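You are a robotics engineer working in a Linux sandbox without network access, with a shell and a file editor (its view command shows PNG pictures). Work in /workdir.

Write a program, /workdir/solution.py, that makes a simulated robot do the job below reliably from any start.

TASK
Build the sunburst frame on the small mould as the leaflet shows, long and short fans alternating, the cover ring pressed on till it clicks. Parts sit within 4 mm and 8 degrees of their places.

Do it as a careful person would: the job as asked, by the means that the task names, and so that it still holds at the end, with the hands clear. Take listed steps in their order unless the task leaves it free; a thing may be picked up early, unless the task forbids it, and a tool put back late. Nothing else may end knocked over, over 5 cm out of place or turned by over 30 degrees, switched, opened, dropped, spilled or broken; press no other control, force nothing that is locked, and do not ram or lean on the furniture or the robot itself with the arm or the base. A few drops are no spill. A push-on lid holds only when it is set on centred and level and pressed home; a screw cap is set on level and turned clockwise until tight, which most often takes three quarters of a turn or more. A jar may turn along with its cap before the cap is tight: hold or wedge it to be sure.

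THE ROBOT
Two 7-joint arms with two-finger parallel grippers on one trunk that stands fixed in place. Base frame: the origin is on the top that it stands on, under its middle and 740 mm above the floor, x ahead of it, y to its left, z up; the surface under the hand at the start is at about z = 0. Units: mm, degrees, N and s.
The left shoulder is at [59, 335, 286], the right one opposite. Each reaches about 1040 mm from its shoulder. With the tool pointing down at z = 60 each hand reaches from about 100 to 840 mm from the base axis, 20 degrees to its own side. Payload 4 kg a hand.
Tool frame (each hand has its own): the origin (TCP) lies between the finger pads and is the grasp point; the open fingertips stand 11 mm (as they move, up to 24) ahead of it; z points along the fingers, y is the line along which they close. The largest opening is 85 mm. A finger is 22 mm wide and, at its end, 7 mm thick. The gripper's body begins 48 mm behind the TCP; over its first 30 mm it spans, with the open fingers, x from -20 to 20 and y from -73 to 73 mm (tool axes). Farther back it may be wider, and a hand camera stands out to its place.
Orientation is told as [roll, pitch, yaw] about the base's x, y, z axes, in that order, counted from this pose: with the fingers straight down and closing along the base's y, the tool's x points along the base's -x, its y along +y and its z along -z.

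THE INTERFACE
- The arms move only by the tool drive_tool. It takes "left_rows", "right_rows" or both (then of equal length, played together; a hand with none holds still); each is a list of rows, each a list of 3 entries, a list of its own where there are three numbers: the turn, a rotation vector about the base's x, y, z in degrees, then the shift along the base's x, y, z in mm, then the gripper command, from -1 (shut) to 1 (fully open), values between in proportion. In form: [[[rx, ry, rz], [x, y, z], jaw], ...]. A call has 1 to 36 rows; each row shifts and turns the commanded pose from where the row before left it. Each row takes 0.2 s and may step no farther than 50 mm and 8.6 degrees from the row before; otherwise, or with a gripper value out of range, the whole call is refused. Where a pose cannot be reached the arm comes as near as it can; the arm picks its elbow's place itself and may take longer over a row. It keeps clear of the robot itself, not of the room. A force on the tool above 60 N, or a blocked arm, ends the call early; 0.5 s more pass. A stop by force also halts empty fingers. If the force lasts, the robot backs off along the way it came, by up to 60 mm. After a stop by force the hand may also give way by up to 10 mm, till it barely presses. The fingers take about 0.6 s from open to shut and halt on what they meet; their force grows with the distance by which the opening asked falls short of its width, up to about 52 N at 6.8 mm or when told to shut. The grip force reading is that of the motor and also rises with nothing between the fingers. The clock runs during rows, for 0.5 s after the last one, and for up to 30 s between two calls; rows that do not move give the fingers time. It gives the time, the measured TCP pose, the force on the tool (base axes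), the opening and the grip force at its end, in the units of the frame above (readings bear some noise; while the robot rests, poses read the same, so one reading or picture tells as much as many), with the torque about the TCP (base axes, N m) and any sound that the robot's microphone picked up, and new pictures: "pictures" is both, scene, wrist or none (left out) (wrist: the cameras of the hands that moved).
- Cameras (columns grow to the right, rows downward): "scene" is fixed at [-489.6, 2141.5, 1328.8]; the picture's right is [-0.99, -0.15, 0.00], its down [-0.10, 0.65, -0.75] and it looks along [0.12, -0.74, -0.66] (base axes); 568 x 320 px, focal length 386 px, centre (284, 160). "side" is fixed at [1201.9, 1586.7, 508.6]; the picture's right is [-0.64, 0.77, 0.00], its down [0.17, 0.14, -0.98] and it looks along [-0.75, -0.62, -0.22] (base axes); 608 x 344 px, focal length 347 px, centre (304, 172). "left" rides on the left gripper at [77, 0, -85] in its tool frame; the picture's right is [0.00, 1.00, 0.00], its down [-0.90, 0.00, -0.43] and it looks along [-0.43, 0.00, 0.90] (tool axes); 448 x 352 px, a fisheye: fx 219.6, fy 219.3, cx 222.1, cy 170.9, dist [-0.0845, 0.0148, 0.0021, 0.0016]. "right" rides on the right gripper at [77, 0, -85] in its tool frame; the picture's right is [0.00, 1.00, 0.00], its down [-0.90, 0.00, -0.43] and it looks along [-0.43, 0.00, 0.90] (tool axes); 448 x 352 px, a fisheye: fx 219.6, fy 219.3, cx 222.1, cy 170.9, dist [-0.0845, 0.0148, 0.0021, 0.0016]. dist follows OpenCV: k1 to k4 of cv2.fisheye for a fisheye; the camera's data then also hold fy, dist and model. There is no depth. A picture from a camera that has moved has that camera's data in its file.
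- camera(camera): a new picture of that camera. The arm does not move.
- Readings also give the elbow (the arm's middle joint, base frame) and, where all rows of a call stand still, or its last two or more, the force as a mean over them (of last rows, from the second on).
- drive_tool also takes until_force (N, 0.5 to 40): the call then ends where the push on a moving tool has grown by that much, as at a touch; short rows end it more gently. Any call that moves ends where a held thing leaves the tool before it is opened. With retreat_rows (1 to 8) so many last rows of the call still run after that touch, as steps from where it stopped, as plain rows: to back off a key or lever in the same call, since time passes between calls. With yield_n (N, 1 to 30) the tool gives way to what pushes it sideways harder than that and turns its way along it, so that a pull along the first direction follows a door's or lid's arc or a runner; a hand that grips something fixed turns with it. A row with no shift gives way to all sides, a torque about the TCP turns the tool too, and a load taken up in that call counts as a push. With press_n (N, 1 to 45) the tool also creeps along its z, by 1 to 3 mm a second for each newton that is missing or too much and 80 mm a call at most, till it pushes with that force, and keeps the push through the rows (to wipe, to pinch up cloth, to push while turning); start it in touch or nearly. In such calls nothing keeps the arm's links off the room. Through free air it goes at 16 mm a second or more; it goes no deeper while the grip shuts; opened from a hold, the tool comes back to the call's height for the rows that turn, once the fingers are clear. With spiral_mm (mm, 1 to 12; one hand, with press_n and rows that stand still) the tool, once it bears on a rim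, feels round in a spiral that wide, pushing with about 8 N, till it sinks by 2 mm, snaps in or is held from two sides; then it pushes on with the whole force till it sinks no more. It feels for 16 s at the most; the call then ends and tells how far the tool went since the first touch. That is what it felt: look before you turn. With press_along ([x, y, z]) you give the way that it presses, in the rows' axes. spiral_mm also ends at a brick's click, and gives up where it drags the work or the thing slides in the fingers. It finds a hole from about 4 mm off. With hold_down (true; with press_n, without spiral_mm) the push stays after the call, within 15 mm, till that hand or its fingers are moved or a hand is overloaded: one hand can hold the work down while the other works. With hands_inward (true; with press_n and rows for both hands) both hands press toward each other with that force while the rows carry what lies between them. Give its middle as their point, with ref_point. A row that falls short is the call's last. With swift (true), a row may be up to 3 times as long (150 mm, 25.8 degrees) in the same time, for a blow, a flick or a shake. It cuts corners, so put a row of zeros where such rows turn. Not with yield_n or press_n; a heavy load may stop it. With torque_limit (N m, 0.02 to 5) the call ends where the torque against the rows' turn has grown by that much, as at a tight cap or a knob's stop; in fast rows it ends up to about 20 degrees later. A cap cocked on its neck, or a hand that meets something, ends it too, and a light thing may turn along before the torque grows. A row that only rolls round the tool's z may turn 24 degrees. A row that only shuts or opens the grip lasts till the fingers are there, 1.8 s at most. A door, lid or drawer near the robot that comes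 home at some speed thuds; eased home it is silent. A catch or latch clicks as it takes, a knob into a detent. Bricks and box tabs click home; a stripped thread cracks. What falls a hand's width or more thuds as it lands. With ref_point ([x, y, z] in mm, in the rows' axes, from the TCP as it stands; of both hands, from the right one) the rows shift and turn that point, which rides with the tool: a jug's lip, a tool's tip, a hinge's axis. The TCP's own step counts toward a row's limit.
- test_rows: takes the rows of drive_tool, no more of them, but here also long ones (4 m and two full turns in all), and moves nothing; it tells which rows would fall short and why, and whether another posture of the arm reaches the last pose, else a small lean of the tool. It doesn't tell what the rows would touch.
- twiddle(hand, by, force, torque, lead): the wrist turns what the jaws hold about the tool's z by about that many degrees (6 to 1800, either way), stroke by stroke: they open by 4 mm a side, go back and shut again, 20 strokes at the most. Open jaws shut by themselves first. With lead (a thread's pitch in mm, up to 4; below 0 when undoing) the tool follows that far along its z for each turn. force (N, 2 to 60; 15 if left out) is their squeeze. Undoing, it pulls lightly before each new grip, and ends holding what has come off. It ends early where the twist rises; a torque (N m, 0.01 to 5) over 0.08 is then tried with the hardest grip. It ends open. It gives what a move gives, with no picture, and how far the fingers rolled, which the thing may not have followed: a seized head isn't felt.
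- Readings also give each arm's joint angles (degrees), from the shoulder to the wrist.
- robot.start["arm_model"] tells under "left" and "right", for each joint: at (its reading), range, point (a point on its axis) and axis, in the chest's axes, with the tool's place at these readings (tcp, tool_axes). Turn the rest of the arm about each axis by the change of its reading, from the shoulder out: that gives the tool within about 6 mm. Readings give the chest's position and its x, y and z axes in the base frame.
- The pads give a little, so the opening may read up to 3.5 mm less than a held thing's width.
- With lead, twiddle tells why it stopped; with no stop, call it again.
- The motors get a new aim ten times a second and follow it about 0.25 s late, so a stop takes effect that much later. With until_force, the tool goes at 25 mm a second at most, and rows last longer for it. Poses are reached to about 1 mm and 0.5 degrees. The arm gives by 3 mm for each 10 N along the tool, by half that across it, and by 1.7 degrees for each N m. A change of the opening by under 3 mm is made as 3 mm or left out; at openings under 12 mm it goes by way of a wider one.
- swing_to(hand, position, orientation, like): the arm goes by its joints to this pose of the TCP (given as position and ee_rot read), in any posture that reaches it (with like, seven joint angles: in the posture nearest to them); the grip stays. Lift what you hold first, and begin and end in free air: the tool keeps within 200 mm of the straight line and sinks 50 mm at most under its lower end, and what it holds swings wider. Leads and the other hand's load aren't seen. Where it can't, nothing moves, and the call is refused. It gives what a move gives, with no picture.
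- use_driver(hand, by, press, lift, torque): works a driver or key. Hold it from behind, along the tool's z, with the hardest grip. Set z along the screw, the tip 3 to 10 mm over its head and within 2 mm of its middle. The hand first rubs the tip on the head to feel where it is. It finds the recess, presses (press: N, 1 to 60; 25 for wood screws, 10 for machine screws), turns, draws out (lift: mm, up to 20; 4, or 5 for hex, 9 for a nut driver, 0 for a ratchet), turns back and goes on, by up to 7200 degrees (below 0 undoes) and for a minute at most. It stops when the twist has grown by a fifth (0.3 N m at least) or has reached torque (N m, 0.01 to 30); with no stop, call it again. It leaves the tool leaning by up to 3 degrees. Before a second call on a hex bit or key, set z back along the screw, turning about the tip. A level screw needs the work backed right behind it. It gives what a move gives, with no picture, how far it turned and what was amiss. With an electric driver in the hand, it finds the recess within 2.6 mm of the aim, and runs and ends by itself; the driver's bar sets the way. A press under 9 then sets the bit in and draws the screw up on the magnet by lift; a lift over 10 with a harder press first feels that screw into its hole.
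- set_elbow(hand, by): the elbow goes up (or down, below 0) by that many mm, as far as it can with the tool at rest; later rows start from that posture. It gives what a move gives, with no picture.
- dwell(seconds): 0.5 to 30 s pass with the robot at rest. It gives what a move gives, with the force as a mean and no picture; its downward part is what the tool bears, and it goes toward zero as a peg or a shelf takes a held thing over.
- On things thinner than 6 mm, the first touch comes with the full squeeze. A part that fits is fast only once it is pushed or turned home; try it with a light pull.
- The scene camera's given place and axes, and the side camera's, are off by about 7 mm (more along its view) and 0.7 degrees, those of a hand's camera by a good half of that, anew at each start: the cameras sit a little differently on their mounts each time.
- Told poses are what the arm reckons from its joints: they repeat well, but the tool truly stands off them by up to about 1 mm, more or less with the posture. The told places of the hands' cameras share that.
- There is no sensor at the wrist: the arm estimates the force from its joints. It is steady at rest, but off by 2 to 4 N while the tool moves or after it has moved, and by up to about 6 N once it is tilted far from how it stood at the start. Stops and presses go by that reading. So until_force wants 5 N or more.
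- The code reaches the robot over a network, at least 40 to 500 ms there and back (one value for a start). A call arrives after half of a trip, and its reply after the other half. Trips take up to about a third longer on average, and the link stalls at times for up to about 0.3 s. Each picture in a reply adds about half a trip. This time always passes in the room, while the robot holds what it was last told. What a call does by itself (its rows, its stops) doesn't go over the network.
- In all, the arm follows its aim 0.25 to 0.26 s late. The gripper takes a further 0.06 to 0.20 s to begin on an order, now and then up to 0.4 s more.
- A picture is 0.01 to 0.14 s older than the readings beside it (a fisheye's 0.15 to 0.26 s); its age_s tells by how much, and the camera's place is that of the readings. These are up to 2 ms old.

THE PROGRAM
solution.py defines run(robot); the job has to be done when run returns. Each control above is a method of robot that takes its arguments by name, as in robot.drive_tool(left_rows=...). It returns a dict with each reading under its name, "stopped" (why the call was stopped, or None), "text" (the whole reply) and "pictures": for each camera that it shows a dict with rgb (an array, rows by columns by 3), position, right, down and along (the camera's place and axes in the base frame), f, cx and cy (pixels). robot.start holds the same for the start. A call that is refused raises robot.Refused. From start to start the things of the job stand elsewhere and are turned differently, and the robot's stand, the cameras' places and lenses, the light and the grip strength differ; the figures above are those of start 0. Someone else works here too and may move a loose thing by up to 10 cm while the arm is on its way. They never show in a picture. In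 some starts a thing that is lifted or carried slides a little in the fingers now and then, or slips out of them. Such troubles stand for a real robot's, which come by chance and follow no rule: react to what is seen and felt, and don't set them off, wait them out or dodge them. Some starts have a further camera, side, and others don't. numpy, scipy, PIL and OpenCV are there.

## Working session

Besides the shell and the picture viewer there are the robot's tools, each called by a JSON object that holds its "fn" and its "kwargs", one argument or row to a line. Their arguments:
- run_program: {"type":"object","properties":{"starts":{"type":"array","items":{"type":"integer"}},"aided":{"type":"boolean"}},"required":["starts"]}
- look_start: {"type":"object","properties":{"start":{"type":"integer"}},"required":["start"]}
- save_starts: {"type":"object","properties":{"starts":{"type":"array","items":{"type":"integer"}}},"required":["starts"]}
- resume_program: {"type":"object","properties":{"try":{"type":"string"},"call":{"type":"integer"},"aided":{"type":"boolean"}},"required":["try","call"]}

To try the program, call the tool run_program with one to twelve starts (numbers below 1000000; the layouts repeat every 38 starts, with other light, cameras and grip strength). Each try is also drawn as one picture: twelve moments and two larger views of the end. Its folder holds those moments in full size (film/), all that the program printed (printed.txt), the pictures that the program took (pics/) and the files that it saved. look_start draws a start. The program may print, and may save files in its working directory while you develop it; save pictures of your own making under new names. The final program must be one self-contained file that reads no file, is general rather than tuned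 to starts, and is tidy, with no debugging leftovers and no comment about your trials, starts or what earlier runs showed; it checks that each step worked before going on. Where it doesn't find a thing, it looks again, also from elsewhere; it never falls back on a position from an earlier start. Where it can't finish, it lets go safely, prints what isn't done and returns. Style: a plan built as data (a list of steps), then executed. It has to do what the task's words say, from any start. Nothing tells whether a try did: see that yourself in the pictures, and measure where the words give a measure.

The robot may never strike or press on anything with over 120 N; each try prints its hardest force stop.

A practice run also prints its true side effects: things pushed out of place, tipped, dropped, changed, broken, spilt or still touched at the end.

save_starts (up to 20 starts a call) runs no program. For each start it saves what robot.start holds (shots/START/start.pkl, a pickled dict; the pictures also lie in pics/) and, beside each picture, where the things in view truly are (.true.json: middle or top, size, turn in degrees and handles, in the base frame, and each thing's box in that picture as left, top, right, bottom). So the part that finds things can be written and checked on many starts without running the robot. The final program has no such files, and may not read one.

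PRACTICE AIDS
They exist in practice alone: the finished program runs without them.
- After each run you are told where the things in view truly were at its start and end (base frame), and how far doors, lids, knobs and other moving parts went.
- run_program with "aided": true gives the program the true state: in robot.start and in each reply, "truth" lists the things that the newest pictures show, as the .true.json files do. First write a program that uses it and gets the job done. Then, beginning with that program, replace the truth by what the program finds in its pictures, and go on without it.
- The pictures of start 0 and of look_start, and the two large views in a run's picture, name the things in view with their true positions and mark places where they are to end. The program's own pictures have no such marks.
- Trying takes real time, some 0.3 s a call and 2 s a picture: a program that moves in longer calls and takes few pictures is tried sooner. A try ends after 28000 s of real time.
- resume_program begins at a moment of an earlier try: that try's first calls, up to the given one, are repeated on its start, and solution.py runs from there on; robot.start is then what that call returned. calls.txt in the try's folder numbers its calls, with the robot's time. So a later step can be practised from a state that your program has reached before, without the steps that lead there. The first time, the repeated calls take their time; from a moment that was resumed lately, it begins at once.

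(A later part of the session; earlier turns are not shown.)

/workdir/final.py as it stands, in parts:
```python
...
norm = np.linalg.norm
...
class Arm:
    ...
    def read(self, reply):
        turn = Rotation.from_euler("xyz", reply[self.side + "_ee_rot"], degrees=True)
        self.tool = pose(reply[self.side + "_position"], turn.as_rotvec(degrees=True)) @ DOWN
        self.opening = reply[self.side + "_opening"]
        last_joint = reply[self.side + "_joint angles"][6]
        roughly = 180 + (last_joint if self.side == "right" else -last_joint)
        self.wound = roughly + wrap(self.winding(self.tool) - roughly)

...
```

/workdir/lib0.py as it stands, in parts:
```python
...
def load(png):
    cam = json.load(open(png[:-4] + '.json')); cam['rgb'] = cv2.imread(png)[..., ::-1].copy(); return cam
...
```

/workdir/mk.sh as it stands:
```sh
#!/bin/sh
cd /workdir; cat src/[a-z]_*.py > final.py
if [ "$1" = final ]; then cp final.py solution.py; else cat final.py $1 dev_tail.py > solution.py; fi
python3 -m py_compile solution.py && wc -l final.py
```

```bash
cd /workdir && ./mk.sh final && cmp final.py solution.py && grep -n -E 'print|open\(|import|TODO|debug|truth|start [0-9]' solution.py; awk 'length>120' solution.py; python3 - <<'EOF'
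import ast,collections
src=open('/workdir/solution.py').read()
t=ast.parse(src)
defs=set()
for n in ast.walk(t):
    if isinstance(n,(ast.FunctionDef,ast.ClassDef)): defs.add(n.name)
for n in t.body:
    if isinstance(n,ast.Assign):
        for x in n.targets:
            for y in ast.walk(x):
                if isinstance(y,ast.Name): defs.add(y.id)
    if isinstance(n,(ast.Import,ast.ImportFrom)):
        for a in n.names: defs.add(a.asname or a.name)
use=collections.Counter()
for n in ast.walk(t):
    if isinstance(n,ast.Name) and isinstance(n.ctx,ast.Load): use[n.id]+=1
    if isinstance(n,ast.Attribute) and isinstance(n.ctx,ast.Load): use[n.attr]+=1
print('unused:',[d for d in defs if not use[d]])
stores={n.attr for n in ast.walk(t) if isinstance(n,ast.Attribute) and isinstance(n.ctx,ast.Store)}
print('attrs never read:',[a for a in stores if not use[a]])
for f in ast.walk(t):
    if isinstance(f,ast.FunctionDef):
        st={n.id for n in ast.walk(f) if isinstance(n,ast.Name) and isinstance(n.ctx,ast.Store)}|{a.arg for a in f.args.args}
        ld={n.id for n in ast.walk(f) if isinstance(n,ast.Name) and isinstance(n.ctx,ast.Load)}
        u=st-ld-{'_','self'}
        if u: print(f.name,u)
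EOF
md5sum solution.py
```

```text
1167 final.py
7:from collections import Counter
8:from contextlib import suppress
9:from dataclasses import dataclass
10:from functools import lru_cache
11:from itertools import product
13:import cv2
14:import numpy as np
15:from scipy.ndimage import map_coordinates, maximum_filter
16:from scipy.optimize import least_squares
17:from scipy.spatial.transform import Rotation
1162:        print("The sunburst frame is built.")
1164:        print(f"Stopped: {reason}. Not done:", "; ".join(step[0] for step in PLAN[number:]))
unused: ['run', '__init__']
attrs never read: []
ef25e7aca1c90d80ce898fe6ef15777c  solution.py
```

{"fn": "run_program", "kwargs": {
  "starts": [460,463,466,469,482,483,484,485,486,487,489,490]
}}

```text
start 460: the program ran to its end; ended at 885 s after 437 calls; force stops 0; side effects: none; picture: runs/030_start460/film.png
truly, at the start (base frame, mm): outer hoop middle [528.0, -342.0, 15.0], turned 90.0 degrees; slotted ring middle [528.0, -342.0, 18.0], turned 90.0 degrees; long ray fan middle [727.0, 215.0, 22.0], turned 90.0 degrees; long ray fan middle [685.0, 215.0, 22.0], turned 90.0 degrees; long ray fan middle [643.0, 215.0, 22.0], turned 90.0 degrees; long ray fan middle [601.0, 215.0, 22.0], turned 90.0 degrees; long ray fan middle [559.0, 215.0, 22.0], turned 90.0 degrees; long ray fan middle [517.0, 215.0, 22.0], turned 90.0 degrees; long ray fan middle [475.0, 215.0, 22.0], turned 90.0 degrees; long ray fan middle [433.0, 215.0, 22.0], turned 90.0 degrees; short ray fan middle [727.0, 345.0, 22.0], turned 90.0 degrees; short ray fan middle [685.0, 345.0, 22.0], turned 90.0 degrees; short ray fan middle [643.0, 345.0, 22.0], turned 90.0 degrees; short ray fan middle [601.0, 345.0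, 22.0], turned 90.0 degrees; short ray fan middle [559.0, 345.0, 22.0], turned 90.0 degrees; short ray fan middle [517.0, 345.0, 22.0], turned 90.0 degrees
truly, at the end (base frame, mm): outer hoop middle [556.0, -20.0, 60.0], turned 90.0 degrees; slotted ring middle [555.0, -19.0, 66.0], turned 90.0 degrees; long ray fan middle [455.0, -20.0, 68.0], turned -178.0 degrees; long ray fan middle [484.0, 51.0, 68.0], turned 136.0 degrees; long ray fan middle [555.0, 81.0, 68.0], turned 90.0 degrees; long ray fan middle [484.0, -91.0, 68.0], turned -134.0 degrees; long ray fan middle [556.0, -119.0, 68.0], turned -89.0 degrees; long ray fan middle [626.0, -90.0, 68.0], turned -45.0 degrees; long ray fan middle [655.0, -19.0, 68.0], turned -1.0 degrees; long ray fan middle [626.0, 51.0, 68.0], turned 44.0 degrees; short ray fan middle [520.0, 65.0, 68.0], turned 113.0 degrees; short ray fan middle [638.0, 15.0, 68.0], turned 22.0 degrees; short ray fan middle [470.0, 15.0, 68.0], turned 158.0 degrees; short ray fan middle [639.0, -54.0, 68.0], turned -23.0 degrees; short ray fan middle [472.0, -54.0, 68.0], turned -157.0 degrees; short ray fan middle [590.0, -102.0, 68.0], turned -67.0 degrees
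The sunburst frame is built.

start 463: the program ran to its end; ended at 795 s after 419 calls; force stops 0; side effects: none; picture: runs/030_start463/film.png
truly, at the start (base frame, mm): outer hoop middle [528.0, -342.0, 15.0], turned 90.0 degrees; slotted ring middle [528.0, -342.0, 18.0], turned 90.0 degrees; long ray fan middle [727.0, 215.0, 22.0], turned 90.0 degrees; long ray fan middle [685.0, 215.0, 22.0], turned 90.0 degrees; long ray fan middle [643.0, 215.0, 22.0], turned 90.0 degrees; long ray fan middle [601.0, 215.0, 22.0], turned 90.0 degrees; long ray fan middle [559.0, 215.0, 22.0], turned 90.0 degrees; long ray fan middle [517.0, 215.0, 22.0], turned 90.0 degrees; long ray fan middle [475.0, 215.0, 22.0], turned 90.0 degrees; long ray fan middle [433.0, 215.0, 22.0], turned 90.0 degrees; short ray fan middle [727.0, 346.0, 22.0], turned 90.0 degrees; short ray fan middle [685.0, 346.0, 22.0], turned 90.0 degrees; short ray fan middle [643.0, 346.0, 22.0], turned 90.0 degrees; short ray fan middle [601.0, 345.0, 22.0], turned 90.0 degrees; short ray fan middle [559.0, 345.0, 22.0], turned 90.0 degrees; short ray fan middle [517.0, 345.0, 22.0], turned 90.0 degrees
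truly, at the end (base frame, mm): outer hoop middle [556.0, -20.0, 60.0], turned 90.0 degrees; slotted ring middle [556.0, -19.0, 66.0], turned 91.0 degrees; long ray fan middle [455.0, -19.0, 68.0], turned 180.0 degrees; long ray fan middle [484.0, 52.0, 68.0], turned 135.0 degrees; long ray fan middle [555.0, 81.0, 68.0], turned 90.0 degrees; long ray fan middle [485.0, -89.0, 68.0], turned -136.0 degrees; long ray fan middle [555.0, -118.0, 68.0], turned -92.0 degrees; long ray fan middle [627.0, -87.0, 68.0], turned -43.0 degrees; long ray fan middle [655.0, -18.0, 68.0], turned 0.0 degrees; long ray fan middle [625.0, 53.0, 68.0], turned 45.0 degrees; short ray fan middle [520.0, 65.0, 68.0], turned 112.0 degrees; short ray fan middle [472.0, -53.0, 68.0], turned -159.0 degrees; short ray fan middle [471.0, 16.0, 68.0], turned 156.0 degrees; short ray fan middle [522.0, -101.0, 68.0], turned -114.0 degrees; short ray fan middle [639.0, -52.0, 68.0], turned -22.0 degrees; short ray fan middle [590.0, -101.0, 68.0], turned -68.0 degrees
The sunburst frame is built.

start 466: the program ran to its end; ended at 743 s after 419 calls; force stops 0; side effects: none; picture: runs/030_start466/film.png
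truly, at the start (base frame, mm): outer hoop middle [478.0, -342.0, 15.0], turned 90.0 degrees; slotted ring middle [478.0, -342.0, 18.0], turned 90.0 degrees; long ray fan middle [677.0, 216.0, 22.0], turned 90.0 degrees; long ray fan middle [635.0, 216.0, 22.0], turned 90.0 degrees; long ray fan middle [593.0, 216.0, 22.0], turned 90.0 degrees; long ray fan middle [551.0, 216.0, 22.0], turned 90.0 degrees; long ray fan middle [509.0, 216.0, 22.0], turned 90.0 degrees; long ray fan middle [467.0, 216.0, 22.0], turned 90.0 degrees; long ray fan middle [425.0, 216.0, 22.0], turned 90.0 degrees; long ray fan middle [383.0, 216.0, 22.0], turned 90.0 degrees; short ray fan middle [677.0, 346.0, 22.0], turned 90.0 degrees; short ray fan middle [635.0, 346.0, 22.0], turned 90.0 degrees; short ray fan middle [593.0, 346.0, 22.0], turned 90.0 degrees; short ray fan middle [551.0, 346.0, 22.0], turned 90.0 degrees; short ray fan middle [509.0, 346.0, 22.0], turned 90.0 degrees; short ray fan middle [467.0, 346.0, 22.0], turned 90.0 degrees
truly, at the end (base frame, mm): outer hoop middle [507.0, -18.0, 60.0], turned 90.0 degrees; slotted ring middle [505.0, -18.0, 66.0], turned 91.0 degrees; long ray fan middle [435.0, -89.0, 68.0], turned -136.0 degrees; long ray fan middle [405.0, -18.0, 68.0], turned 179.0 degrees; long ray fan middle [434.0, 53.0, 68.0], turned 134.0 degrees; long ray fan middle [505.0, 82.0, 68.0], turned 89.0 degrees; long ray fan middle [506.0, -118.0, 68.0], turned -90.0 degrees; long ray fan middle [605.0, -17.0, 68.0], turned 1.0 degrees; long ray fan middle [578.0, -89.0, 68.0], turned -44.0 degrees; long ray fan middle [577.0, 54.0, 68.0], turned 44.0 degrees; short ray fan middle [588.0, 18.0, 68.0], turned 23.0 degrees; short ray fan middle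 [588.0, -52.0, 68.0], turned -22.0 degrees; short ray fan middle [540.0, -101.0, 68.0], turned -68.0 degrees; short ray fan middle [471.0, -102.0, 68.0], turned -113.0 degrees; short ray fan middle [422.0, -54.0, 68.0], turned -157.0 degrees; short ray fan middle [422.0, 16.0, 68.0], turned 156.0 degrees
The sunburst frame is built.

start 469: the program ran to its end; ended at 764 s after 416 calls; force stops 0; side effects: none; picture: runs/030_start469/film.png
truly, at the start (base frame, mm): outer hoop middle [528.0, -342.0, 15.0], turned 90.0 degrees; slotted ring middle [528.0, -342.0, 18.0], turned 90.0 degrees; long ray fan middle [727.0, 215.0, 22.0], turned 90.0 degrees; long ray fan middle [685.0, 215.0, 22.0], turned 90.0 degrees; long ray fan middle [643.0, 215.0, 22.0], turned 90.0 degrees; long ray fan middle [601.0, 215.0, 22.0], turned 90.0 degrees; long ray fan middle [559.0, 215.0, 22.0], turned 90.0 degrees; long ray fan middle [517.0, 215.0, 22.0], turned 90.0 degrees; long ray fan middle [475.0, 215.0, 22.0], turned 90.0 degrees; long ray fan middle [433.0, 215.0, 22.0], turned 90.0 degrees; short ray fan middle [727.0, 346.0, 22.0], turned 90.0 degrees; short ray fan middle [685.0, 346.0, 22.0], turned 90.0 degrees; short ray fan middle [643.0, 346.0, 22.0], turned 90.0 degrees; short ray fan middle [601.0, 345.0, 22.0], turned 90.0 degrees; short ray fan middle [559.0, 345.0, 22.0], turned 90.0 degrees; short ray fan middle [517.0, 345.0, 22.0], turned 90.0 degrees
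truly, at the end (base frame, mm): outer hoop middle [556.0, -20.0, 60.0], turned 90.0 degrees; slotted ring middle [556.0, -18.0, 66.0], turned 90.0 degrees; long ray fan middle [455.0, -19.0, 68.0], turned -180.0 degrees; long ray fan middle [483.0, 53.0, 68.0], turned 136.0 degrees; long ray fan middle [556.0, 82.0, 68.0], turned 89.0 degrees; long ray fan middle [485.0, -90.0, 68.0], turned -134.0 degrees; long ray fan middle [555.0, -120.0, 68.0], turned -90.0 degrees; long ray fan middle [627.0, -91.0, 68.0], turned -46.0 degrees; long ray fan middle [656.0, -19.0, 68.0], turned -1.0 degrees; long ray fan middle [627.0, 52.0, 68.0], turned 44.0 degrees; short ray fan middle [640.0, 16.0, 68.0], turned 22.0 degrees; short ray fan middle [640.0, -54.0, 68.0], turned -23.0 degrees; short ray fan middle [472.0, 16.0, 68.0], turned 157.0 degrees; short ray fan middle [521.0, 66.0, 68.0], turned 112.0 degrees; short ray fan middle [471.0, -54.0, 68.0], turned -156.0 degrees; short ray fan middle [591.0, -102.0, 68.0], turned -67.0 degrees
The sunburst frame is built.

start 482: the program ran to its end; ended at 958 s after 465 calls; force stops 0; side effects: none; picture: runs/030_start482/film.png
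truly, at the start (base frame, mm): outer hoop middle [528.0, -342.0, 15.0], turned 90.0 degrees; slotted ring middle [528.0, -342.0, 18.0], turned 90.0 degrees; long ray fan middle [727.0, 215.0, 22.0], turned 90.0 degrees; long ray fan middle [685.0, 215.0, 22.0], turned 90.0 degrees; long ray fan middle [643.0, 215.0, 22.0], turned 90.0 degrees; long ray fan middle [601.0, 215.0, 22.0], turned 90.0 degrees; long ray fan middle [559.0, 215.0, 22.0], turned 90.0 degrees; long ray fan middle [517.0, 215.0, 22.0], turned 90.0 degrees; long ray fan middle [475.0, 215.0, 22.0], turned 90.0 degrees; long ray fan middle [433.0, 215.0, 22.0], turned 90.0 degrees; short ray fan middle [727.0, 346.0, 22.0], turned 90.0 degrees; short ray fan middle [685.0, 346.0, 22.0], turned 90.0 degrees; short ray fan middle [643.0, 346.0, 22.0], turned 90.0 degrees; short ray fan middle [601.0, 345.0, 22.0], turned 90.0 degrees; short ray fan middle [559.0, 345.0, 22.0], turned 90.0 degrees; short ray fan middle [517.0, 345.0, 22.0], turned 90.0 degrees
truly, at the end (base frame, mm): outer hoop middle [555.0, -20.0, 60.0], turned 90.0 degrees; slotted ring middle [556.0, -19.0, 66.0], turned 90.0 degrees; long ray fan middle [486.0, -90.0, 68.0], turned -135.0 degrees; long ray fan middle [457.0, -18.0, 68.0], turned 179.0 degrees; long ray fan middle [486.0, 52.0, 68.0], turned 134.0 degrees; long ray fan middle [557.0, 81.0, 68.0], turned 89.0 degrees; long ray fan middle [557.0, -119.0, 68.0], turned -89.0 degrees; long ray fan middle [627.0, -90.0, 68.0], turned -45.0 degrees; long ray fan middle [656.0, -19.0, 68.0], turned 0.0 degrees; long ray fan middle [628.0, 52.0, 68.0], turned 44.0 degrees; short ray fan middle [522.0, 64.0, 68.0], turned 112.0 degrees; short ray fan middle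 [474.0, 15.0, 68.0], turned 157.0 degrees; short ray fan middle [592.0, 65.0, 68.0], turned 67.0 degrees; short ray fan middle [474.0, -53.0, 68.0], turned -158.0 degrees; short ray fan middle [640.0, -53.0, 68.0], turned -21.0 degrees; short ray fan middle [591.0, -102.0, 68.0], turned -67.0 degrees
The sunburst frame is built.

start 483: the program ran to its end; ended at 753 s after 438 calls; force stops 0; side effects: none; picture: runs/030_start483/film.png
truly, at the start (base frame, mm): outer hoop middle [528.0, -342.0, 15.0], turned 90.0 degrees; slotted ring middle [528.0, -342.0, 18.0], turned 90.0 degrees; long ray fan middle [727.0, 215.0, 22.0], turned 90.0 degrees; long ray fan middle [685.0, 215.0, 22.0], turned 90.0 degrees; long ray fan middle [643.0, 215.0, 22.0], turned 90.0 degrees; long ray fan middle [601.0, 215.0, 22.0], turned 90.0 degrees; long ray fan middle [559.0, 215.0, 22.0], turned 90.0 degrees; long ray fan middle [517.0, 215.0, 22.0], turned 90.0 degrees; long ray fan middle [475.0, 215.0, 22.0], turned 90.0 degrees; long ray fan middle [433.0, 215.0, 22.0], turned 90.0 degrees; short ray fan middle [727.0, 346.0, 22.0], turned 90.0 degrees; short ray fan middle [685.0, 346.0, 22.0], turned 90.0 degrees; short ray fan middle [643.0, 346.0, 22.0], turned 90.0 degrees; short ray fan middle [601.0, 345.0, 22.0], turned 90.0 degrees; short ray fan middle [559.0, 345.0, 22.0], turned 90.0 degrees; short ray fan middle [517.0, 345.0, 22.0], turned 90.0 degrees
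truly, at the end (base frame, mm): outer hoop middle [556.0, -19.0, 60.0], turned 90.0 degrees; slotted ring middle [555.0, -19.0, 66.0], turned 91.0 degrees; long ray fan middle [484.0, -90.0, 68.0], turned -135.0 degrees; long ray fan middle [455.0, -20.0, 68.0], turned -179.0 degrees; long ray fan middle [484.0, 52.0, 68.0], turned 135.0 degrees; long ray fan middle [554.0, 82.0, 68.0], turned 90.0 degrees; long ray fan middle [555.0, -120.0, 68.0], turned -91.0 degrees; long ray fan middle [625.0, -89.0, 68.0], turned -46.0 degrees; long ray fan middle [655.0, -18.0, 68.0], turned 0.0 degrees; long ray fan middle [625.0, 53.0, 68.0], turned 45.0 degrees; short ray fan middle [471.0, 16.0, 68.0], turned 157.0 degrees; short ray fan middle [520.0, 66.0, 68.0], turned 112.0 degrees; short ray fan middle [472.0, -53.0, 68.0], turned -159.0 degrees; short ray fan middle [590.0, -101.0, 68.0], turned -67.0 degrees; short ray fan middle [521.0, -101.0, 68.0], turned -114.0 degrees; short ray fan middle [639.0, -53.0, 68.0], turned -22.0 degrees
The sunburst frame is built.

start 484: the program ran to its end; ended at 1182 s after 527 calls; force stops 0; side effects: none; picture: runs/030_start484/film.png
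truly, at the start (base frame, mm): outer hoop middle [686.0, -222.0, 15.0], turned 135.0 degrees; slotted ring middle [686.0, -222.0, 18.0], turned 135.0 degrees; long ray fan middle [432.0, 313.0, 22.0], turned 135.0 degrees; long ray fan middle [403.0, 283.0, 22.0], turned 135.0 degrees; long ray fan middle [373.0, 253.0, 22.0], turned 135.0 degrees; long ray fan middle [343.0, 224.0, 22.0], turned 135.0 degrees; long ray fan middle [314.0, 194.0, 22.0], turned 135.0 degrees; long ray fan middle [284.0, 164.0, 22.0], turned 135.0 degrees; long ray fan middle [254.0, 135.0, 22.0], turned 135.0 degrees; long ray fan middle [225.0, 105.0, 22.0], turned 135.0 degrees; short ray fan middle [340.0, 405.0, 22.0], turned 135.0 degrees; short ray fan middle [311.0, 375.0, 22.0], turned 135.0 degrees; short ray fan middle [281.0, 345.0, 22.0], turned 135.0 degrees; short ray fan middle [251.0, 316.0, 22.0], turned 135.0 degrees; short ray fan middle [222.0, 286.0, 22.0], turned 135.0 degrees; short ray fan middle [192.0, 256.0, 22.0], turned 135.0 degrees
truly, at the end (base frame, mm): outer hoop middle [477.0, 26.0, 60.0], turned 134.0 degrees; slotted ring middle [477.0, 25.0, 66.0], turned 135.0 degrees; long ray fan middle [478.0, 127.0, 68.0], turned 89.0 degrees; long ray fan middle [377.0, 26.0, 68.0], turned 179.0 degrees; long ray fan middle [406.0, 97.0, 68.0], turned 134.0 degrees; long ray fan middle [405.0, -47.0, 68.0], turned -135.0 degrees; long ray fan middle [478.0, -75.0, 68.0], turned -89.0 degrees; long ray fan middle [549.0, -45.0, 68.0], turned -43.0 degrees; long ray fan middle [579.0, 26.0, 68.0], turned 2.0 degrees; long ray fan middle [549.0, 97.0, 68.0], turned 46.0 degrees; short ray fan middle [394.0, 60.0, 68.0], turned 156.0 degrees; short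 ray fan middle [442.0, -59.0, 68.0], turned -113.0 degrees; short ray fan middle [392.0, -10.0, 68.0], turned -157.0 degrees; short ray fan middle [513.0, -58.0, 68.0], turned -66.0 degrees; short ray fan middle [562.0, -10.0, 68.0], turned -22.0 degrees; short ray fan middle [443.0, 110.0, 68.0], turned 111.0 degrees
The sunburst frame is built.

start 485: the program ran to its end; ended at 951 s after 452 calls; force stops 0; side effects: none; picture: runs/030_start485/film.png
truly, at the start (base frame, mm): outer hoop middle [528.0, -342.0, 15.0], turned 90.0 degrees; slotted ring middle [528.0, -342.0, 18.0], turned 90.0 degrees; long ray fan middle [727.0, 215.0, 22.0], turned 90.0 degrees; long ray fan middle [685.0, 215.0, 22.0], turned 90.0 degrees; long ray fan middle [643.0, 215.0, 22.0], turned 90.0 degrees; long ray fan middle [601.0, 215.0, 22.0], turned 90.0 degrees; long ray fan middle [559.0, 215.0, 22.0], turned 90.0 degrees; long ray fan middle [517.0, 215.0, 22.0], turned 90.0 degrees; long ray fan middle [475.0, 215.0, 22.0], turned 90.0 degrees; long ray fan middle [433.0, 215.0, 22.0], turned 90.0 degrees; short ray fan middle [727.0, 346.0, 22.0], turned 90.0 degrees; short ray fan middle [685.0, 346.0, 22.0], turned 90.0 degrees; short ray fan middle [643.0, 346.0, 22.0], turned 90.0 degrees; short ray fan middle [601.0, 345.0, 22.0], turned 90.0 degrees; short ray fan middle [559.0, 345.0, 22.0], turned 90.0 degrees; short ray fan middle [517.0, 345.0, 22.0], turned 90.0 degrees
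truly, at the end (base frame, mm): outer hoop middle [555.0, -20.0, 60.0], turned 90.0 degrees; slotted ring middle [555.0, -19.0, 66.0], turned 91.0 degrees; long ray fan middle [485.0, -89.0, 68.0], turned -136.0 degrees; long ray fan middle [455.0, -18.0, 68.0], turned 179.0 degrees; long ray fan middle [484.0, 52.0, 68.0], turned 134.0 degrees; long ray fan middle [555.0, 82.0, 68.0], turned 89.0 degrees; long ray fan middle [555.0, -119.0, 68.0], turned -90.0 degrees; long ray fan middle [627.0, -88.0, 68.0], turned -44.0 degrees; long ray fan middle [655.0, -18.0, 68.0], turned 1.0 degrees; long ray fan middle [625.0, 53.0, 68.0], turned 45.0 degrees; short ray fan middle [638.0, 16.0, 68.0], turned 23.0 degrees; short ray fan middle [520.0, 65.0, 68.0], turned 111.0 degrees; short ray fan middle [471.0, 16.0, 68.0], turned 156.0 degrees; short ray fan middle [590.0, -101.0, 68.0], turned -67.0 degrees; short ray fan middle [472.0, -53.0, 68.0], turned -159.0 degrees; short ray fan middle [638.0, -52.0, 68.0], turned -22.0 degrees
The sunburst frame is built.

start 486: the program ran to its end; ended at 892 s after 419 calls; force stops 0; side effects: none; picture: runs/030_start486/film.png
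truly, at the start (base frame, mm): outer hoop middle [478.0, -342.0, 15.0], turned 90.0 degrees; slotted ring middle [478.0, -342.0, 18.0], turned 90.0 degrees; long ray fan middle [677.0, 215.0, 22.0], turned 90.0 degrees; long ray fan middle [635.0, 215.0, 22.0], turned 90.0 degrees; long ray fan middle [593.0, 215.0, 22.0], turned 90.0 degrees; long ray fan middle [551.0, 215.0, 22.0], turned 90.0 degrees; long ray fan middle [509.0, 215.0, 22.0], turned 90.0 degrees; long ray fan middle [467.0, 215.0, 22.0], turned 90.0 degrees; long ray fan middle [425.0, 215.0, 22.0], turned 90.0 degrees; long ray fan middle [383.0, 215.0, 22.0], turned 90.0 degrees; short ray fan middle [677.0, 346.0, 22.0], turned 90.0 degrees; short ray fan middle [635.0, 346.0, 22.0], turned 90.0 degrees; short ray fan middle [593.0, 346.0, 22.0], turned 90.0 degrees; short ray fan middle [551.0, 345.0, 22.0], turned 90.0 degrees; short ray fan middle [509.0, 345.0, 22.0], turned 90.0 degrees; short ray fan middle [467.0, 345.0, 22.0], turned 90.0 degrees
truly, at the end (base frame, mm): outer hoop middle [507.0, -19.0, 60.0], turned 90.0 degrees; slotted ring middle [506.0, -20.0, 66.0], turned 91.0 degrees; long ray fan middle [406.0, -19.0, 68.0], turned 179.0 degrees; long ray fan middle [434.0, 52.0, 68.0], turned 135.0 degrees; long ray fan middle [506.0, 80.0, 68.0], turned 90.0 degrees; long ray fan middle [435.0, -91.0, 68.0], turned -134.0 degrees; long ray fan middle [506.0, -121.0, 68.0], turned -91.0 degrees; long ray fan middle [578.0, -90.0, 68.0], turned -45.0 degrees; long ray fan middle [606.0, -19.0, 68.0], turned 0.0 degrees; long ray fan middle [578.0, 52.0, 68.0], turned 44.0 degrees; short ray fan middle [590.0, 16.0, 68.0], turned 23.0 degrees; short ray fan middle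 [590.0, -53.0, 68.0], turned -21.0 degrees; short ray fan middle [541.0, -104.0, 68.0], turned -68.0 degrees; short ray fan middle [471.0, -106.0, 68.0], turned -112.0 degrees; short ray fan middle [419.0, -55.0, 68.0], turned -158.0 degrees; short ray fan middle [422.0, 15.0, 68.0], turned 157.0 degrees
The sunburst frame is built.

start 487: the program ran to its end; ended at 788 s after 413 calls; force stops 0; side effects: none; picture: runs/030_start487/film.png
truly, at the start (base frame, mm): outer hoop middle [478.0, -342.0, 15.0], turned 90.0 degrees; slotted ring middle [478.0, -342.0, 18.0], turned 90.0 degrees; long ray fan middle [677.0, 216.0, 22.0], turned 90.0 degrees; long ray fan middle [635.0, 216.0, 22.0], turned 90.0 degrees; long ray fan middle [593.0, 216.0, 22.0], turned 90.0 degrees; long ray fan middle [551.0, 216.0, 22.0], turned 90.0 degrees; long ray fan middle [509.0, 216.0, 22.0], turned 90.0 degrees; long ray fan middle [467.0, 216.0, 22.0], turned 90.0 degrees; long ray fan middle [425.0, 216.0, 22.0], turned 90.0 degrees; long ray fan middle [383.0, 216.0, 22.0], turned 90.0 degrees; short ray fan middle [677.0, 346.0, 22.0], turned 90.0 degrees; short ray fan middle [635.0, 346.0, 22.0], turned 90.0 degrees; short ray fan middle [593.0, 346.0, 22.0], turned 90.0 degrees; short ray fan middle [551.0, 346.0, 22.0], turned 90.0 degrees; short ray fan middle [509.0, 346.0, 22.0], turned 90.0 degrees; short ray fan middle [467.0, 346.0, 22.0], turned 90.0 degrees
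truly, at the end (base frame, mm): outer hoop middle [507.0, -21.0, 60.0], turned 90.0 degrees; slotted ring middle [504.0, -20.0, 66.0], turned 89.0 degrees; long ray fan middle [433.0, -92.0, 68.0], turned -133.0 degrees; long ray fan middle [404.0, -21.0, 68.0], turned -179.0 degrees; long ray fan middle [434.0, 51.0, 68.0], turned 136.0 degrees; long ray fan middle [505.0, 81.0, 68.0], turned 89.0 degrees; long ray fan middle [504.0, -121.0, 68.0], turned -89.0 degrees; long ray fan middle [576.0, -92.0, 68.0], turned -44.0 degrees; long ray fan middle [606.0, -21.0, 68.0], turned 1.0 degrees; long ray fan middle [577.0, 51.0, 68.0], turned 46.0 degrees; short ray fan middle [589.0, 14.0, 68.0], turned 23.0 degrees; short ray fan middle [589.0, -56.0, 68.0], turned -22.0 degrees; short ray fan middle [539.0, -105.0, 68.0], turned -66.0 degrees; short ray fan middle [470.0, 64.0, 68.0], turned 113.0 degrees; short ray fan middle [420.0, -56.0, 68.0], turned -156.0 degrees; short ray fan middle [421.0, 15.0, 68.0], turned 158.0 degrees
The sunburst frame is built.

start 489: the program ran to its end; ended at 788 s after 446 calls; force stops 0; side effects: none; picture: runs/030_start489/film.png
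truly, at the start (base frame, mm): outer hoop middle [428.0, -392.0, 15.0], turned 90.0 degrees; slotted ring middle [428.0, -392.0, 18.0], turned 90.0 degrees; long ray fan middle [627.0, 165.0, 22.0], turned 90.0 degrees; long ray fan middle [585.0, 165.0, 22.0], turned 90.0 degrees; long ray fan middle [543.0, 165.0, 22.0], turned 90.0 degrees; long ray fan middle [501.0, 165.0, 22.0], turned 90.0 degrees; long ray fan middle [459.0, 165.0, 22.0], turned 90.0 degrees; long ray fan middle [417.0, 165.0, 22.0], turned 90.0 degrees; long ray fan middle [375.0, 165.0, 22.0], turned 90.0 degrees; long ray fan middle [333.0, 165.0, 22.0], turned 90.0 degrees; short ray fan middle [627.0, 296.0, 22.0], turned 90.0 degrees; short ray fan middle [585.0, 296.0, 22.0], turned 90.0 degrees; short ray fan middle [543.0, 296.0, 22.0], turned 90.0 degrees; short ray fan middle [501.0, 295.0, 22.0], turned 90.0 degrees; short ray fan middle [459.0, 295.0, 22.0], turned 90.0 degrees; short ray fan middle [417.0, 295.0, 22.0], turned 90.0 degrees
truly, at the end (base frame, mm): outer hoop middle [455.0, -70.0, 60.0], turned 93.0 degrees; slotted ring middle [455.0, -69.0, 66.0], turned 91.0 degrees; long ray fan middle [526.0, -139.0, 68.0], turned -46.0 degrees; long ray fan middle [455.0, -169.0, 68.0], turned -90.0 degrees; long ray fan middle [454.0, 31.0, 68.0], turned 90.0 degrees; long ray fan middle [383.0, -141.0, 68.0], turned -135.0 degrees; long ray fan middle [354.0, -69.0, 68.0], turned 180.0 degrees; long ray fan middle [383.0, 2.0, 68.0], turned 135.0 degrees; long ray fan middle [525.0, 3.0, 68.0], turned 45.0 degrees; long ray fan middle [555.0, -67.0, 68.0], turned 1.0 degrees; short ray fan middle [419.0, 16.0, 68.0], turned 112.0 degrees; short ray fan middle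 [371.0, -34.0, 68.0], turned 157.0 degrees; short ray fan middle [421.0, -152.0, 68.0], turned -112.0 degrees; short ray fan middle [372.0, -104.0, 68.0], turned -158.0 degrees; short ray fan middle [490.0, -151.0, 68.0], turned -67.0 degrees; short ray fan middle [537.0, -34.0, 68.0], turned 22.0 degrees
The sunburst frame is built.

start 490: the program ran to its end; ended at 788 s after 413 calls; force stops 0; side effects: none; picture: runs/030_start490/film.png
truly, at the start (base frame, mm): outer hoop middle [528.0, -342.0, 15.0], turned 90.0 degrees; slotted ring middle [528.0, -342.0, 18.0], turned 90.0 degrees; long ray fan middle [727.0, 215.0, 22.0], turned 90.0 degrees; long ray fan middle [685.0, 215.0, 22.0], turned 90.0 degrees; long ray fan middle [643.0, 215.0, 22.0], turned 90.0 degrees; long ray fan middle [601.0, 215.0, 22.0], turned 90.0 degrees; long ray fan middle [559.0, 215.0, 22.0], turned 90.0 degrees; long ray fan middle [517.0, 215.0, 22.0], turned 90.0 degrees; long ray fan middle [475.0, 215.0, 22.0], turned 90.0 degrees; long ray fan middle [433.0, 215.0, 22.0], turned 90.0 degrees; short ray fan middle [727.0, 346.0, 22.0], turned 90.0 degrees; short ray fan middle [685.0, 346.0, 22.0], turned 90.0 degrees; short ray fan middle [643.0, 346.0, 22.0], turned 90.0 degrees; short ray fan middle [601.0, 345.0, 22.0], turned 90.0 degrees; short ray fan middle [559.0, 345.0, 22.0], turned 90.0 degrees; short ray fan middle [517.0, 345.0, 22.0], turned 90.0 degrees
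truly, at the end (base frame, mm): outer hoop middle [556.0, -20.0, 60.0], turned 90.0 degrees; slotted ring middle [554.0, -20.0, 66.0], turned 90.0 degrees; long ray fan middle [482.0, -94.0, 68.0], turned -133.0 degrees; long ray fan middle [452.0, -21.0, 68.0], turned -179.0 degrees; long ray fan middle [482.0, 51.0, 68.0], turned 136.0 degrees; long ray fan middle [554.0, 82.0, 68.0], turned 90.0 degrees; long ray fan middle [554.0, -124.0, 68.0], turned -89.0 degrees; long ray fan middle [626.0, -92.0, 68.0], turned -45.0 degrees; long ray fan middle [655.0, -21.0, 68.0], turned -1.0 degrees; long ray fan middle [625.0, 50.0, 68.0], turned 44.0 degrees; short ray fan middle [470.0, 15.0, 68.0], turned 159.0 degrees; short ray fan middle [519.0, 64.0, 68.0], turned 112.0 degrees; short ray fan middle [469.0, -56.0, 68.0], turned -155.0 degrees; short ray fan middle [638.0, 14.0, 68.0], turned 22.0 degrees; short ray fan middle [520.0, -105.0, 68.0], turned -111.0 degrees; short ray fan middle [639.0, -56.0, 68.0], turned -22.0 degrees
The sunburst frame is built.
```

```bash
cd /workdir && md5sum solution.py && ls runs/030_start463 shots | head -40; ls shots/*/ | head -12; python3 - <<'EOF'
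import json,glob
fs=sorted(glob.glob('/workdir/shots/*/**/*.true.json',recursive=True))+sorted(glob.glob('/workdir/start0/**/*.true.json',recursive=True))
print(len(fs))
d=json.load(open(fs[0])); print(fs[0], type(d))
it=d if isinstance(d,list) else d.get('things',d)
for x in (it if isinstance(it,list) else it.items()): print(str(x)[:220])
EOF
```

```text
ef25e7aca1c90d80ce898fe6ef15777c  solution.py
runs/030_start463:
calls.txt
film
film.png
pics
printed.txt
solution.py

shots:
0
1
10
11
12
13
14
15
16
17
18
19
2
20
21
22
23
24
25
26
27
28
29
3
30
31
32
33
34
35
36
shots/0/:
pics
start.pkl

shots/1/:
pics
start.pkl

shots/10/:
pics
start.pkl

152
/workdir/shots/0/pics/000_left.true.json <class 'dict'>
{'name': 'outer hoop', 'centre': [428.0, -392.0, 15.0], 'size': [233.0, 233.0, 12.0], 'yaw': 90.0, 'tilt': 0, 'foot_top_z': [9.0, 21.0], 'box': [5, 95, 54, 178]}
{'name': 'slotted ring', 'centre': [428.0, -392.0, 18.0], 'size': [128.0, 128.0, 18.0], 'yaw': 90.0, 'tilt': 0, 'foot_top_z': [9.0, 27.0], 'box': [11, 118, 40, 164]}
{'name': 'long ray fan', 'centre': [627.0, 166.0, 22.0], 'size': [111.0, 38.0, 12.0], 'yaw': 90.0, 'tilt': 0, 'foot_top_z': [16.0, 28.0], 'box': [177, 206, 226, 220]}
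{'name': 'long ray fan', 'centre': [585.0, 166.0, 22.0], 'size': [111.0, 38.0, 12.0], 'yaw': 90.0, 'tilt': 0, 'foot_top_z': [16.0, 28.0], 'box': [176, 190, 226, 206]}
{'name': 'long ray fan', 'centre': [543.0, 166.0, 22.0], 'size': [111.0, 38.0, 12.0], 'yaw': 90.0, 'tilt': 0, 'foot_top_z': [16.0, 28.0], 'box': [174, 174, 226, 189]}
{'name': 'long ray fan', 'centre': [501.0, 166.0, 22.0], 'size': [111.0, 38.0, 12.0], 'yaw': 90.0, 'tilt': 0, 'foot_top_z': [16.0, 28.0], 'box': [173, 154, 226, 172]}
{'name': 'long ray fan', 'centre': [459.0, 166.0, 22.0], 'size': [111.0, 38.0, 12.0], 'yaw': 90.0, 'tilt': 0, 'foot_top_z': [16.0, 28.0], 'box': [170, 135, 226, 153]}
{'name': 'long ray fan', 'centre': [417.0, 166.0, 22.0], 'size': [111.0, 38.0, 12.0], 'yaw': 90.0, 'tilt': 0, 'foot_top_z': [16.0, 28.0], 'box': [168, 114, 226, 133]}
{'name': 'long ray fan', 'centre': [375.0, 166.0, 22.0], 'size': [111.0, 38.0, 12.0], 'yaw': 90.0, 'tilt': 0, 'foot_top_z': [16.0, 28.0], 'box': [168, 92, 228, 113]}
{'name': 'long ray fan', 'centre': [333.0, 166.0, 22.0], 'size': [111.0, 38.0, 12.0], 'yaw': 90.0, 'tilt': 0, 'foot_top_z': [16.0, 28.0], 'box': [167, 70, 227, 91]}
{'name': 'short ray fan', 'centre': [627.0, 296.0, 22.0], 'size': [91.0, 34.0, 12.0], 'yaw': 90.0, 'tilt': 0, 'foot_top_z': [16.0, 28.0], 'box': [239, 206, 277, 219]}
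{'name': 'short ray fan', 'centre': [585.0, 296.0, 22.0], 'size': [91.0, 34.0, 12.0], 'yaw': 90.0, 'tilt': 0, 'foot_top_z': [16.0, 28.0], 'box': [239, 191, 279, 204]}
{'name': 'short ray fan', 'centre': [543.0, 296.0, 22.0], 'size': [91.0, 34.0, 12.0], 'yaw': 90.0, 'tilt': 0, 'foot_top_z': [16.0, 28.0], 'box': [239, 174, 282, 189]}
{'name': 'short ray fan', 'centre': [501.0, 296.0, 22.0], 'size': [91.0, 34.0, 12.0], 'yaw': 90.0, 'tilt': 0, 'foot_top_z': [16.0, 28.0], 'box': [240, 156, 284, 171]}
{'name': 'short ray fan', 'centre': [459.0, 296.0, 22.0], 'size': [91.0, 34.0, 12.0], 'yaw': 90.0, 'tilt': 0, 'foot_top_z': [16.0, 28.0], 'box': [241, 135, 287, 152]}
{'name': 'short ray fan', 'centre': [417.0, 296.0, 22.0], 'size': [91.0, 34.0, 12.0], 'yaw': 90.0, 'tilt': 0, 'foot_top_z': [16.0, 28.0], 'box': [241, 115, 289, 132]}
```

View /workdir/runs/030_start463/film.png

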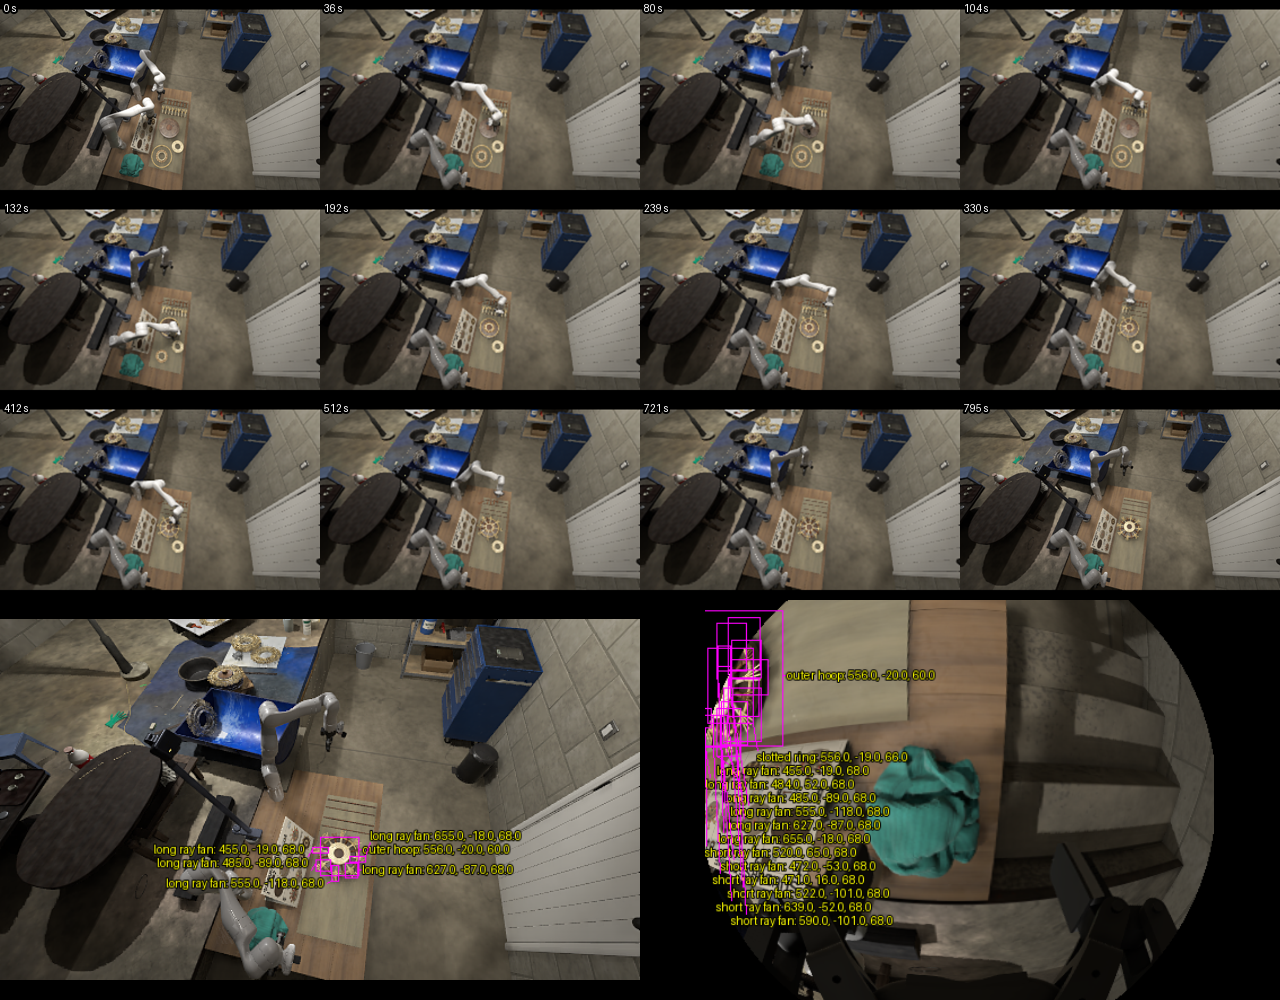

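```bash
cd /workdir && python3 - <<'EOF'
import json,glob,collections
names=collections.Counter()
for s in (0,4,7,10,13,26,27,28,29,30,31,33,34):
    seen={}
    for f in glob.glob(f'shots/{s}/pics/*.true.json'):
        d=json.load(open(f))
        for k,v in d.items():
            if isinstance(v,list):
                for x in v:
                    if isinstance(x,dict):
                        names[(k,x.get('name'))]+=1
                        if 'fan' not in str(x.get('name')): seen[x.get('name')]=(x.get('centre') or x.get('top'),x.get('yaw'))
    print(s,seen)
print(names)
EOF
cat > tr030.txt <<'EOF'
460 556,-20 | 556,-20 555,-19,90 | 455,-20,-178 484,51,136 555,81,90 484,-91,-134 556,-119,-89 626,-90,-45 655,-19,-1 626,51,44 | 520,65,113 638,15,22 470,15,158 639,-54,-23 472,-54,-157 590,-102,-67
463 556,-20 | 556,-20 556,-19,91 | 455,-19,180 484,52,135 555,81,90 485,-89,-136 555,-118,-92 627,-87,-43 655,-18,0 625,53,45 | 520,65,112 472,-53,-159 471,16,156 522,-101,-114 639,-52,-22 590,-101,-68
466 506,-20 | 507,-18 505,-18,91 | 435,-89,-136 405,-18,179 434,53,134 505,82,89 506,-118,-90 605,-17,1 578,-89,-44 577,54,44 | 588,18,23 588,-52,-22 540,-101,-68 471,-102,-113 422,-54,-157 422,16,156
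469 556,-20 | 556,-20 556,-18,90 | 455,-19,-180 483,53,136 556,82,89 485,-90,-134 555,-120,-90 627,-91,-46 656,-19,-1 627,52,44 | 640,16,22 640,-54,-23 472,16,157 521,66,112 471,-54,-156 591,-102,-67
482 556,-20 | 555,-20 556,-19,90 | 486,-90,-135 457,-18,179 486,52,134 557,81,89 557,-119,-89 627,-90,-45 656,-19,0 628,52,44 | 522,64,112 474,15,157 592,65,67 474,-53,-158 640,-53,-21 591,-102,-67
483 556,-20 | 556,-19 555,-19,91 | 484,-90,-135 455,-20,-179 484,52,135 554,82,90 555,-120,-91 625,-89,-46 655,-18,0 625,53,45 | 471,16,157 520,66,112 472,-53,-159 590,-101,-67 521,-101,-114 639,-53,-22
484 477.5,25 | 477,26 477,25,135 | 478,127,89 377,26,179 406,97,134 405,-47,-135 478,-75,-89 549,-45,-43 579,26,2 549,97,46 | 394,60,156 442,-59,-113 392,-10,-157 513,-58,-66 562,-10,-22 443,110,111
485 556,-20 | 555,-20 555,-19,91 | 485,-89,-136 455,-18,179 484,52,134 555,82,89 555,-119,-90 627,-88,-44 655,-18,1 625,53,45 | 638,16,23 520,65,111 471,16,156 590,-101,-67 472,-53,-159 638,-52,-22
486 506,-20 | 507,-19 506,-20,91 | 406,-19,179 434,52,135 506,80,90 435,-91,-134 506,-121,-91 578,-90,-45 606,-19,0 578,52,44 | 590,16,23 590,-53,-21 541,-104,-68 471,-106,-112 419,-55,-158 422,15,157
487 506,-20 | 507,-21 504,-20,89 | 433,-92,-133 404,-21,-179 434,51,136 505,81,89 504,-121,-89 576,-92,-44 606,-21,1 577,51,46 | 589,14,23 589,-56,-22 539,-105,-66 470,64,113 420,-56,-156 421,15,158
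489 456,-70 | 455,-70 455,-69,91 | 526,-139,-46 455,-169,-90 454,31,90 383,-141,-135 354,-69,180 383,2,135 525,3,45 555,-67,1 | 419,16,112 371,-34,157 421,-152,-112 372,-104,-158 490,-151,-67 537,-34,22
490 556,-20 | 556,-20 554,-20,90 | 482,-94,-133 452,-21,-179 482,51,136 554,82,90 554,-124,-89 626,-92,-45 655,-21,-1 625,50,44 | 470,15,159 519,64,112 469,-56,-155 638,14,22 520,-105,-111 639,-56,-22
EOF
cat > err.py <<'EOF'
import sys,numpy as np
V=lambda s:np.array(s.split(','),float)
h=lambda a:np.array([np.cos(np.radians(a)),np.sin(np.radians(a))])
RL,RS=101.0,91.0
rad=[[],[]];offs=[]
for l in open(sys.argv[1]):
    a,b,L,S=[p.split() for p in l.split('|')]
    m=V(a[1]);hoop=V(b[0]);ring=V(b[1]);out=[]
    fans=[(V(f),RL,0) for f in L]+[(V(f),RS,1) for f in S]
    for name,c,y0 in (('ring',ring[:2],ring[2]),('mould',m,0.0),('mould+ringturn',m,ring[2])):
        e=[];t=[]
        for f,r,k in fans:
            ang=y0+22.5*round((f[2]-y0)/22.5)
            e.append(np.linalg.norm(f[:2]-c-r*h(ang)));t.append(abs(f[2]-ang))
            if name=='ring': rad[k].append((f[:2]-c)@h(ang))
        out.append(f'{name}: {max(e):.1f}mm {max(t):.1f}deg')
    cen=np.mean([f[:2] for f,r,k in fans[:8]],0);offs.append(np.r_[cen-m,ring[:2]-m,hoop-m])
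    print(a[0],f'hoop {np.linalg.norm(hoop-m):.1f} ring {np.linalg.norm(ring[:2]-m):.1f} |',' | '.join(out),'| fans centre',np.round(cen-m,1))
print('radii',[(round(np.mean(r),2),round(np.std(r),2)) for r in rad],'mean offsets fans/ring/hoop',np.round(np.mean(offs,0),2))
EOF
python3 err.py tr030.txt
```

```text
0 {'outer hoop': ([428.0, -392.0, 15.0], 90.0), 'slotted ring': ([428.0, -392.0, 18.0], 90.0)}
4 {'outer hoop': ([528.0, -342.0, 15.0], 90.0), 'slotted ring': ([528.0, -342.0, 18.0], 90.0)}
7 {'outer hoop': ([528.0, -342.0, 15.0], 90.0), 'slotted ring': ([528.0, -342.0, 18.0], 90.0)}
10 {'outer hoop': ([478.0, -342.0, 15.0], 90.0), 'slotted ring': ([478.0, -342.0, 18.0], 90.0)}
13 {'outer hoop': ([528.0, -342.0, 15.0], 90.0), 'slotted ring': ([528.0, -342.0, 18.0], 90.0)}
26 {'outer hoop': ([528.0, -342.0, 15.0], 90.0), 'slotted ring': ([528.0, -342.0, 18.0], 90.0)}
27 {'outer hoop': ([528.0, -342.0, 15.0], 90.0), 'slotted ring': ([528.0, -342.0, 18.0], 90.0)}
28 {'outer hoop': ([686.0, -222.0, 15.0], 135.0), 'slotted ring': ([686.0, -222.0, 18.0], 135.0)}
29 {'outer hoop': ([528.0, -342.0, 15.0], 90.0), 'slotted ring': ([528.0, -342.0, 18.0], 90.0)}
30 {'outer hoop': ([478.0, -342.0, 15.0], 90.0), 'slotted ring': ([478.0, -342.0, 18.0], 90.0)}
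31 {'outer hoop': ([478.0, -342.0, 15.0], 90.0), 'slotted ring': ([478.0, -342.0, 18.0], 90.0)}
33 {'outer hoop': ([428.0, -392.0, 15.0], 90.0), 'slotted ring': ([428.0, -392.0, 18.0], 90.0)}
34 {'outer hoop': ([528.0, -342.0, 15.0], 90.0), 'slotted ring': ([528.0, -342.0, 18.0], 90.0)}
Counter({('things', 'long ray fan'): 416, ('things', 'short ray fan'): 312, ('things', 'outer hoop'): 52, ('things', 'slotted ring'): 52})
460 hoop 0.0 ring 1.4 | ring: 1.5mm 2.0deg | mould: 2.2mm 2.0deg | mould+ringturn: 2.2mm 2.0deg | fans centre [-0.9  0.5]
463 hoop 0.0 ring 1.0 | ring: 3.4mm 3.0deg | mould: 4.4mm 2.0deg | mould+ringturn: 4.1mm 3.0deg | fans centre [-0.9  1.9]
466 hoop 2.2 ring 2.2 | ring: 2.0mm 2.5deg | mould: 3.8mm 1.5deg | mould+ringturn: 3.8mm 2.5deg | fans centre [-0.4  2.2]
469 hoop 0.0 ring 2.0 | ring: 1.6mm 1.5deg | mould: 2.2mm 1.5deg | mould+ringturn: 2.2mm 1.5deg | fans centre [-0.5  1. ]
482 hoop 1.0 ring 1.0 | ring: 2.2mm 1.5deg | mould: 2.8mm 1.5deg | mould+ringturn: 2.8mm 1.5deg | fans centre [0.8 1.1]
483 hoop 1.0 ring 1.4 | ring: 2.7mm 2.5deg | mould: 3.4mm 1.5deg | mould+ringturn: 4.0mm 2.5deg | fans centre [-1.4  1.2]
484 hoop 1.1 ring 0.5 | ring: 1.6mm 2.0deg | mould: 1.4mm 2.0deg | mould+ringturn: 1.4mm 2.0deg | fans centre [0.1 0.8]
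485 hoop 1.0 ring 1.4 | ring: 2.9mm 2.5deg | mould: 3.5mm 1.5deg | mould+ringturn: 3.8mm 2.5deg | fans centre [-0.9  1.9]
486 hoop 1.4 ring 0.0 | ring: 3.8mm 2.0deg | mould: 2.9mm 1.5deg | mould+ringturn: 3.8mm 2.0deg | fans centre [0.1 0.5]
487 hoop 1.4 ring 2.0 | ring: 2.9mm 3.0deg | mould: 2.3mm 2.0deg | mould+ringturn: 3.0mm 3.0deg | fans centre [-1.1 -0.5]
489 hoop 1.0 ring 1.4 | ring: 2.0mm 2.0deg | mould: 3.6mm 1.0deg | mould+ringturn: 3.4mm 2.0deg | fans centre [-1.6  1.4]
490 hoop 0.0 ring 2.0 | ring: 3.0mm 2.5deg | mould: 3.7mm 2.5deg | mould+ringturn: 3.7mm 2.5deg | fans centre [-2.2 -1.1]
radii [(np.float64(100.57), np.float64(0.97)), (np.float64(90.66), np.float64(1.08))] mean offsets fans/ring/hoop [-0.74  0.91 -0.79  0.83 -0.04  0.33]
```

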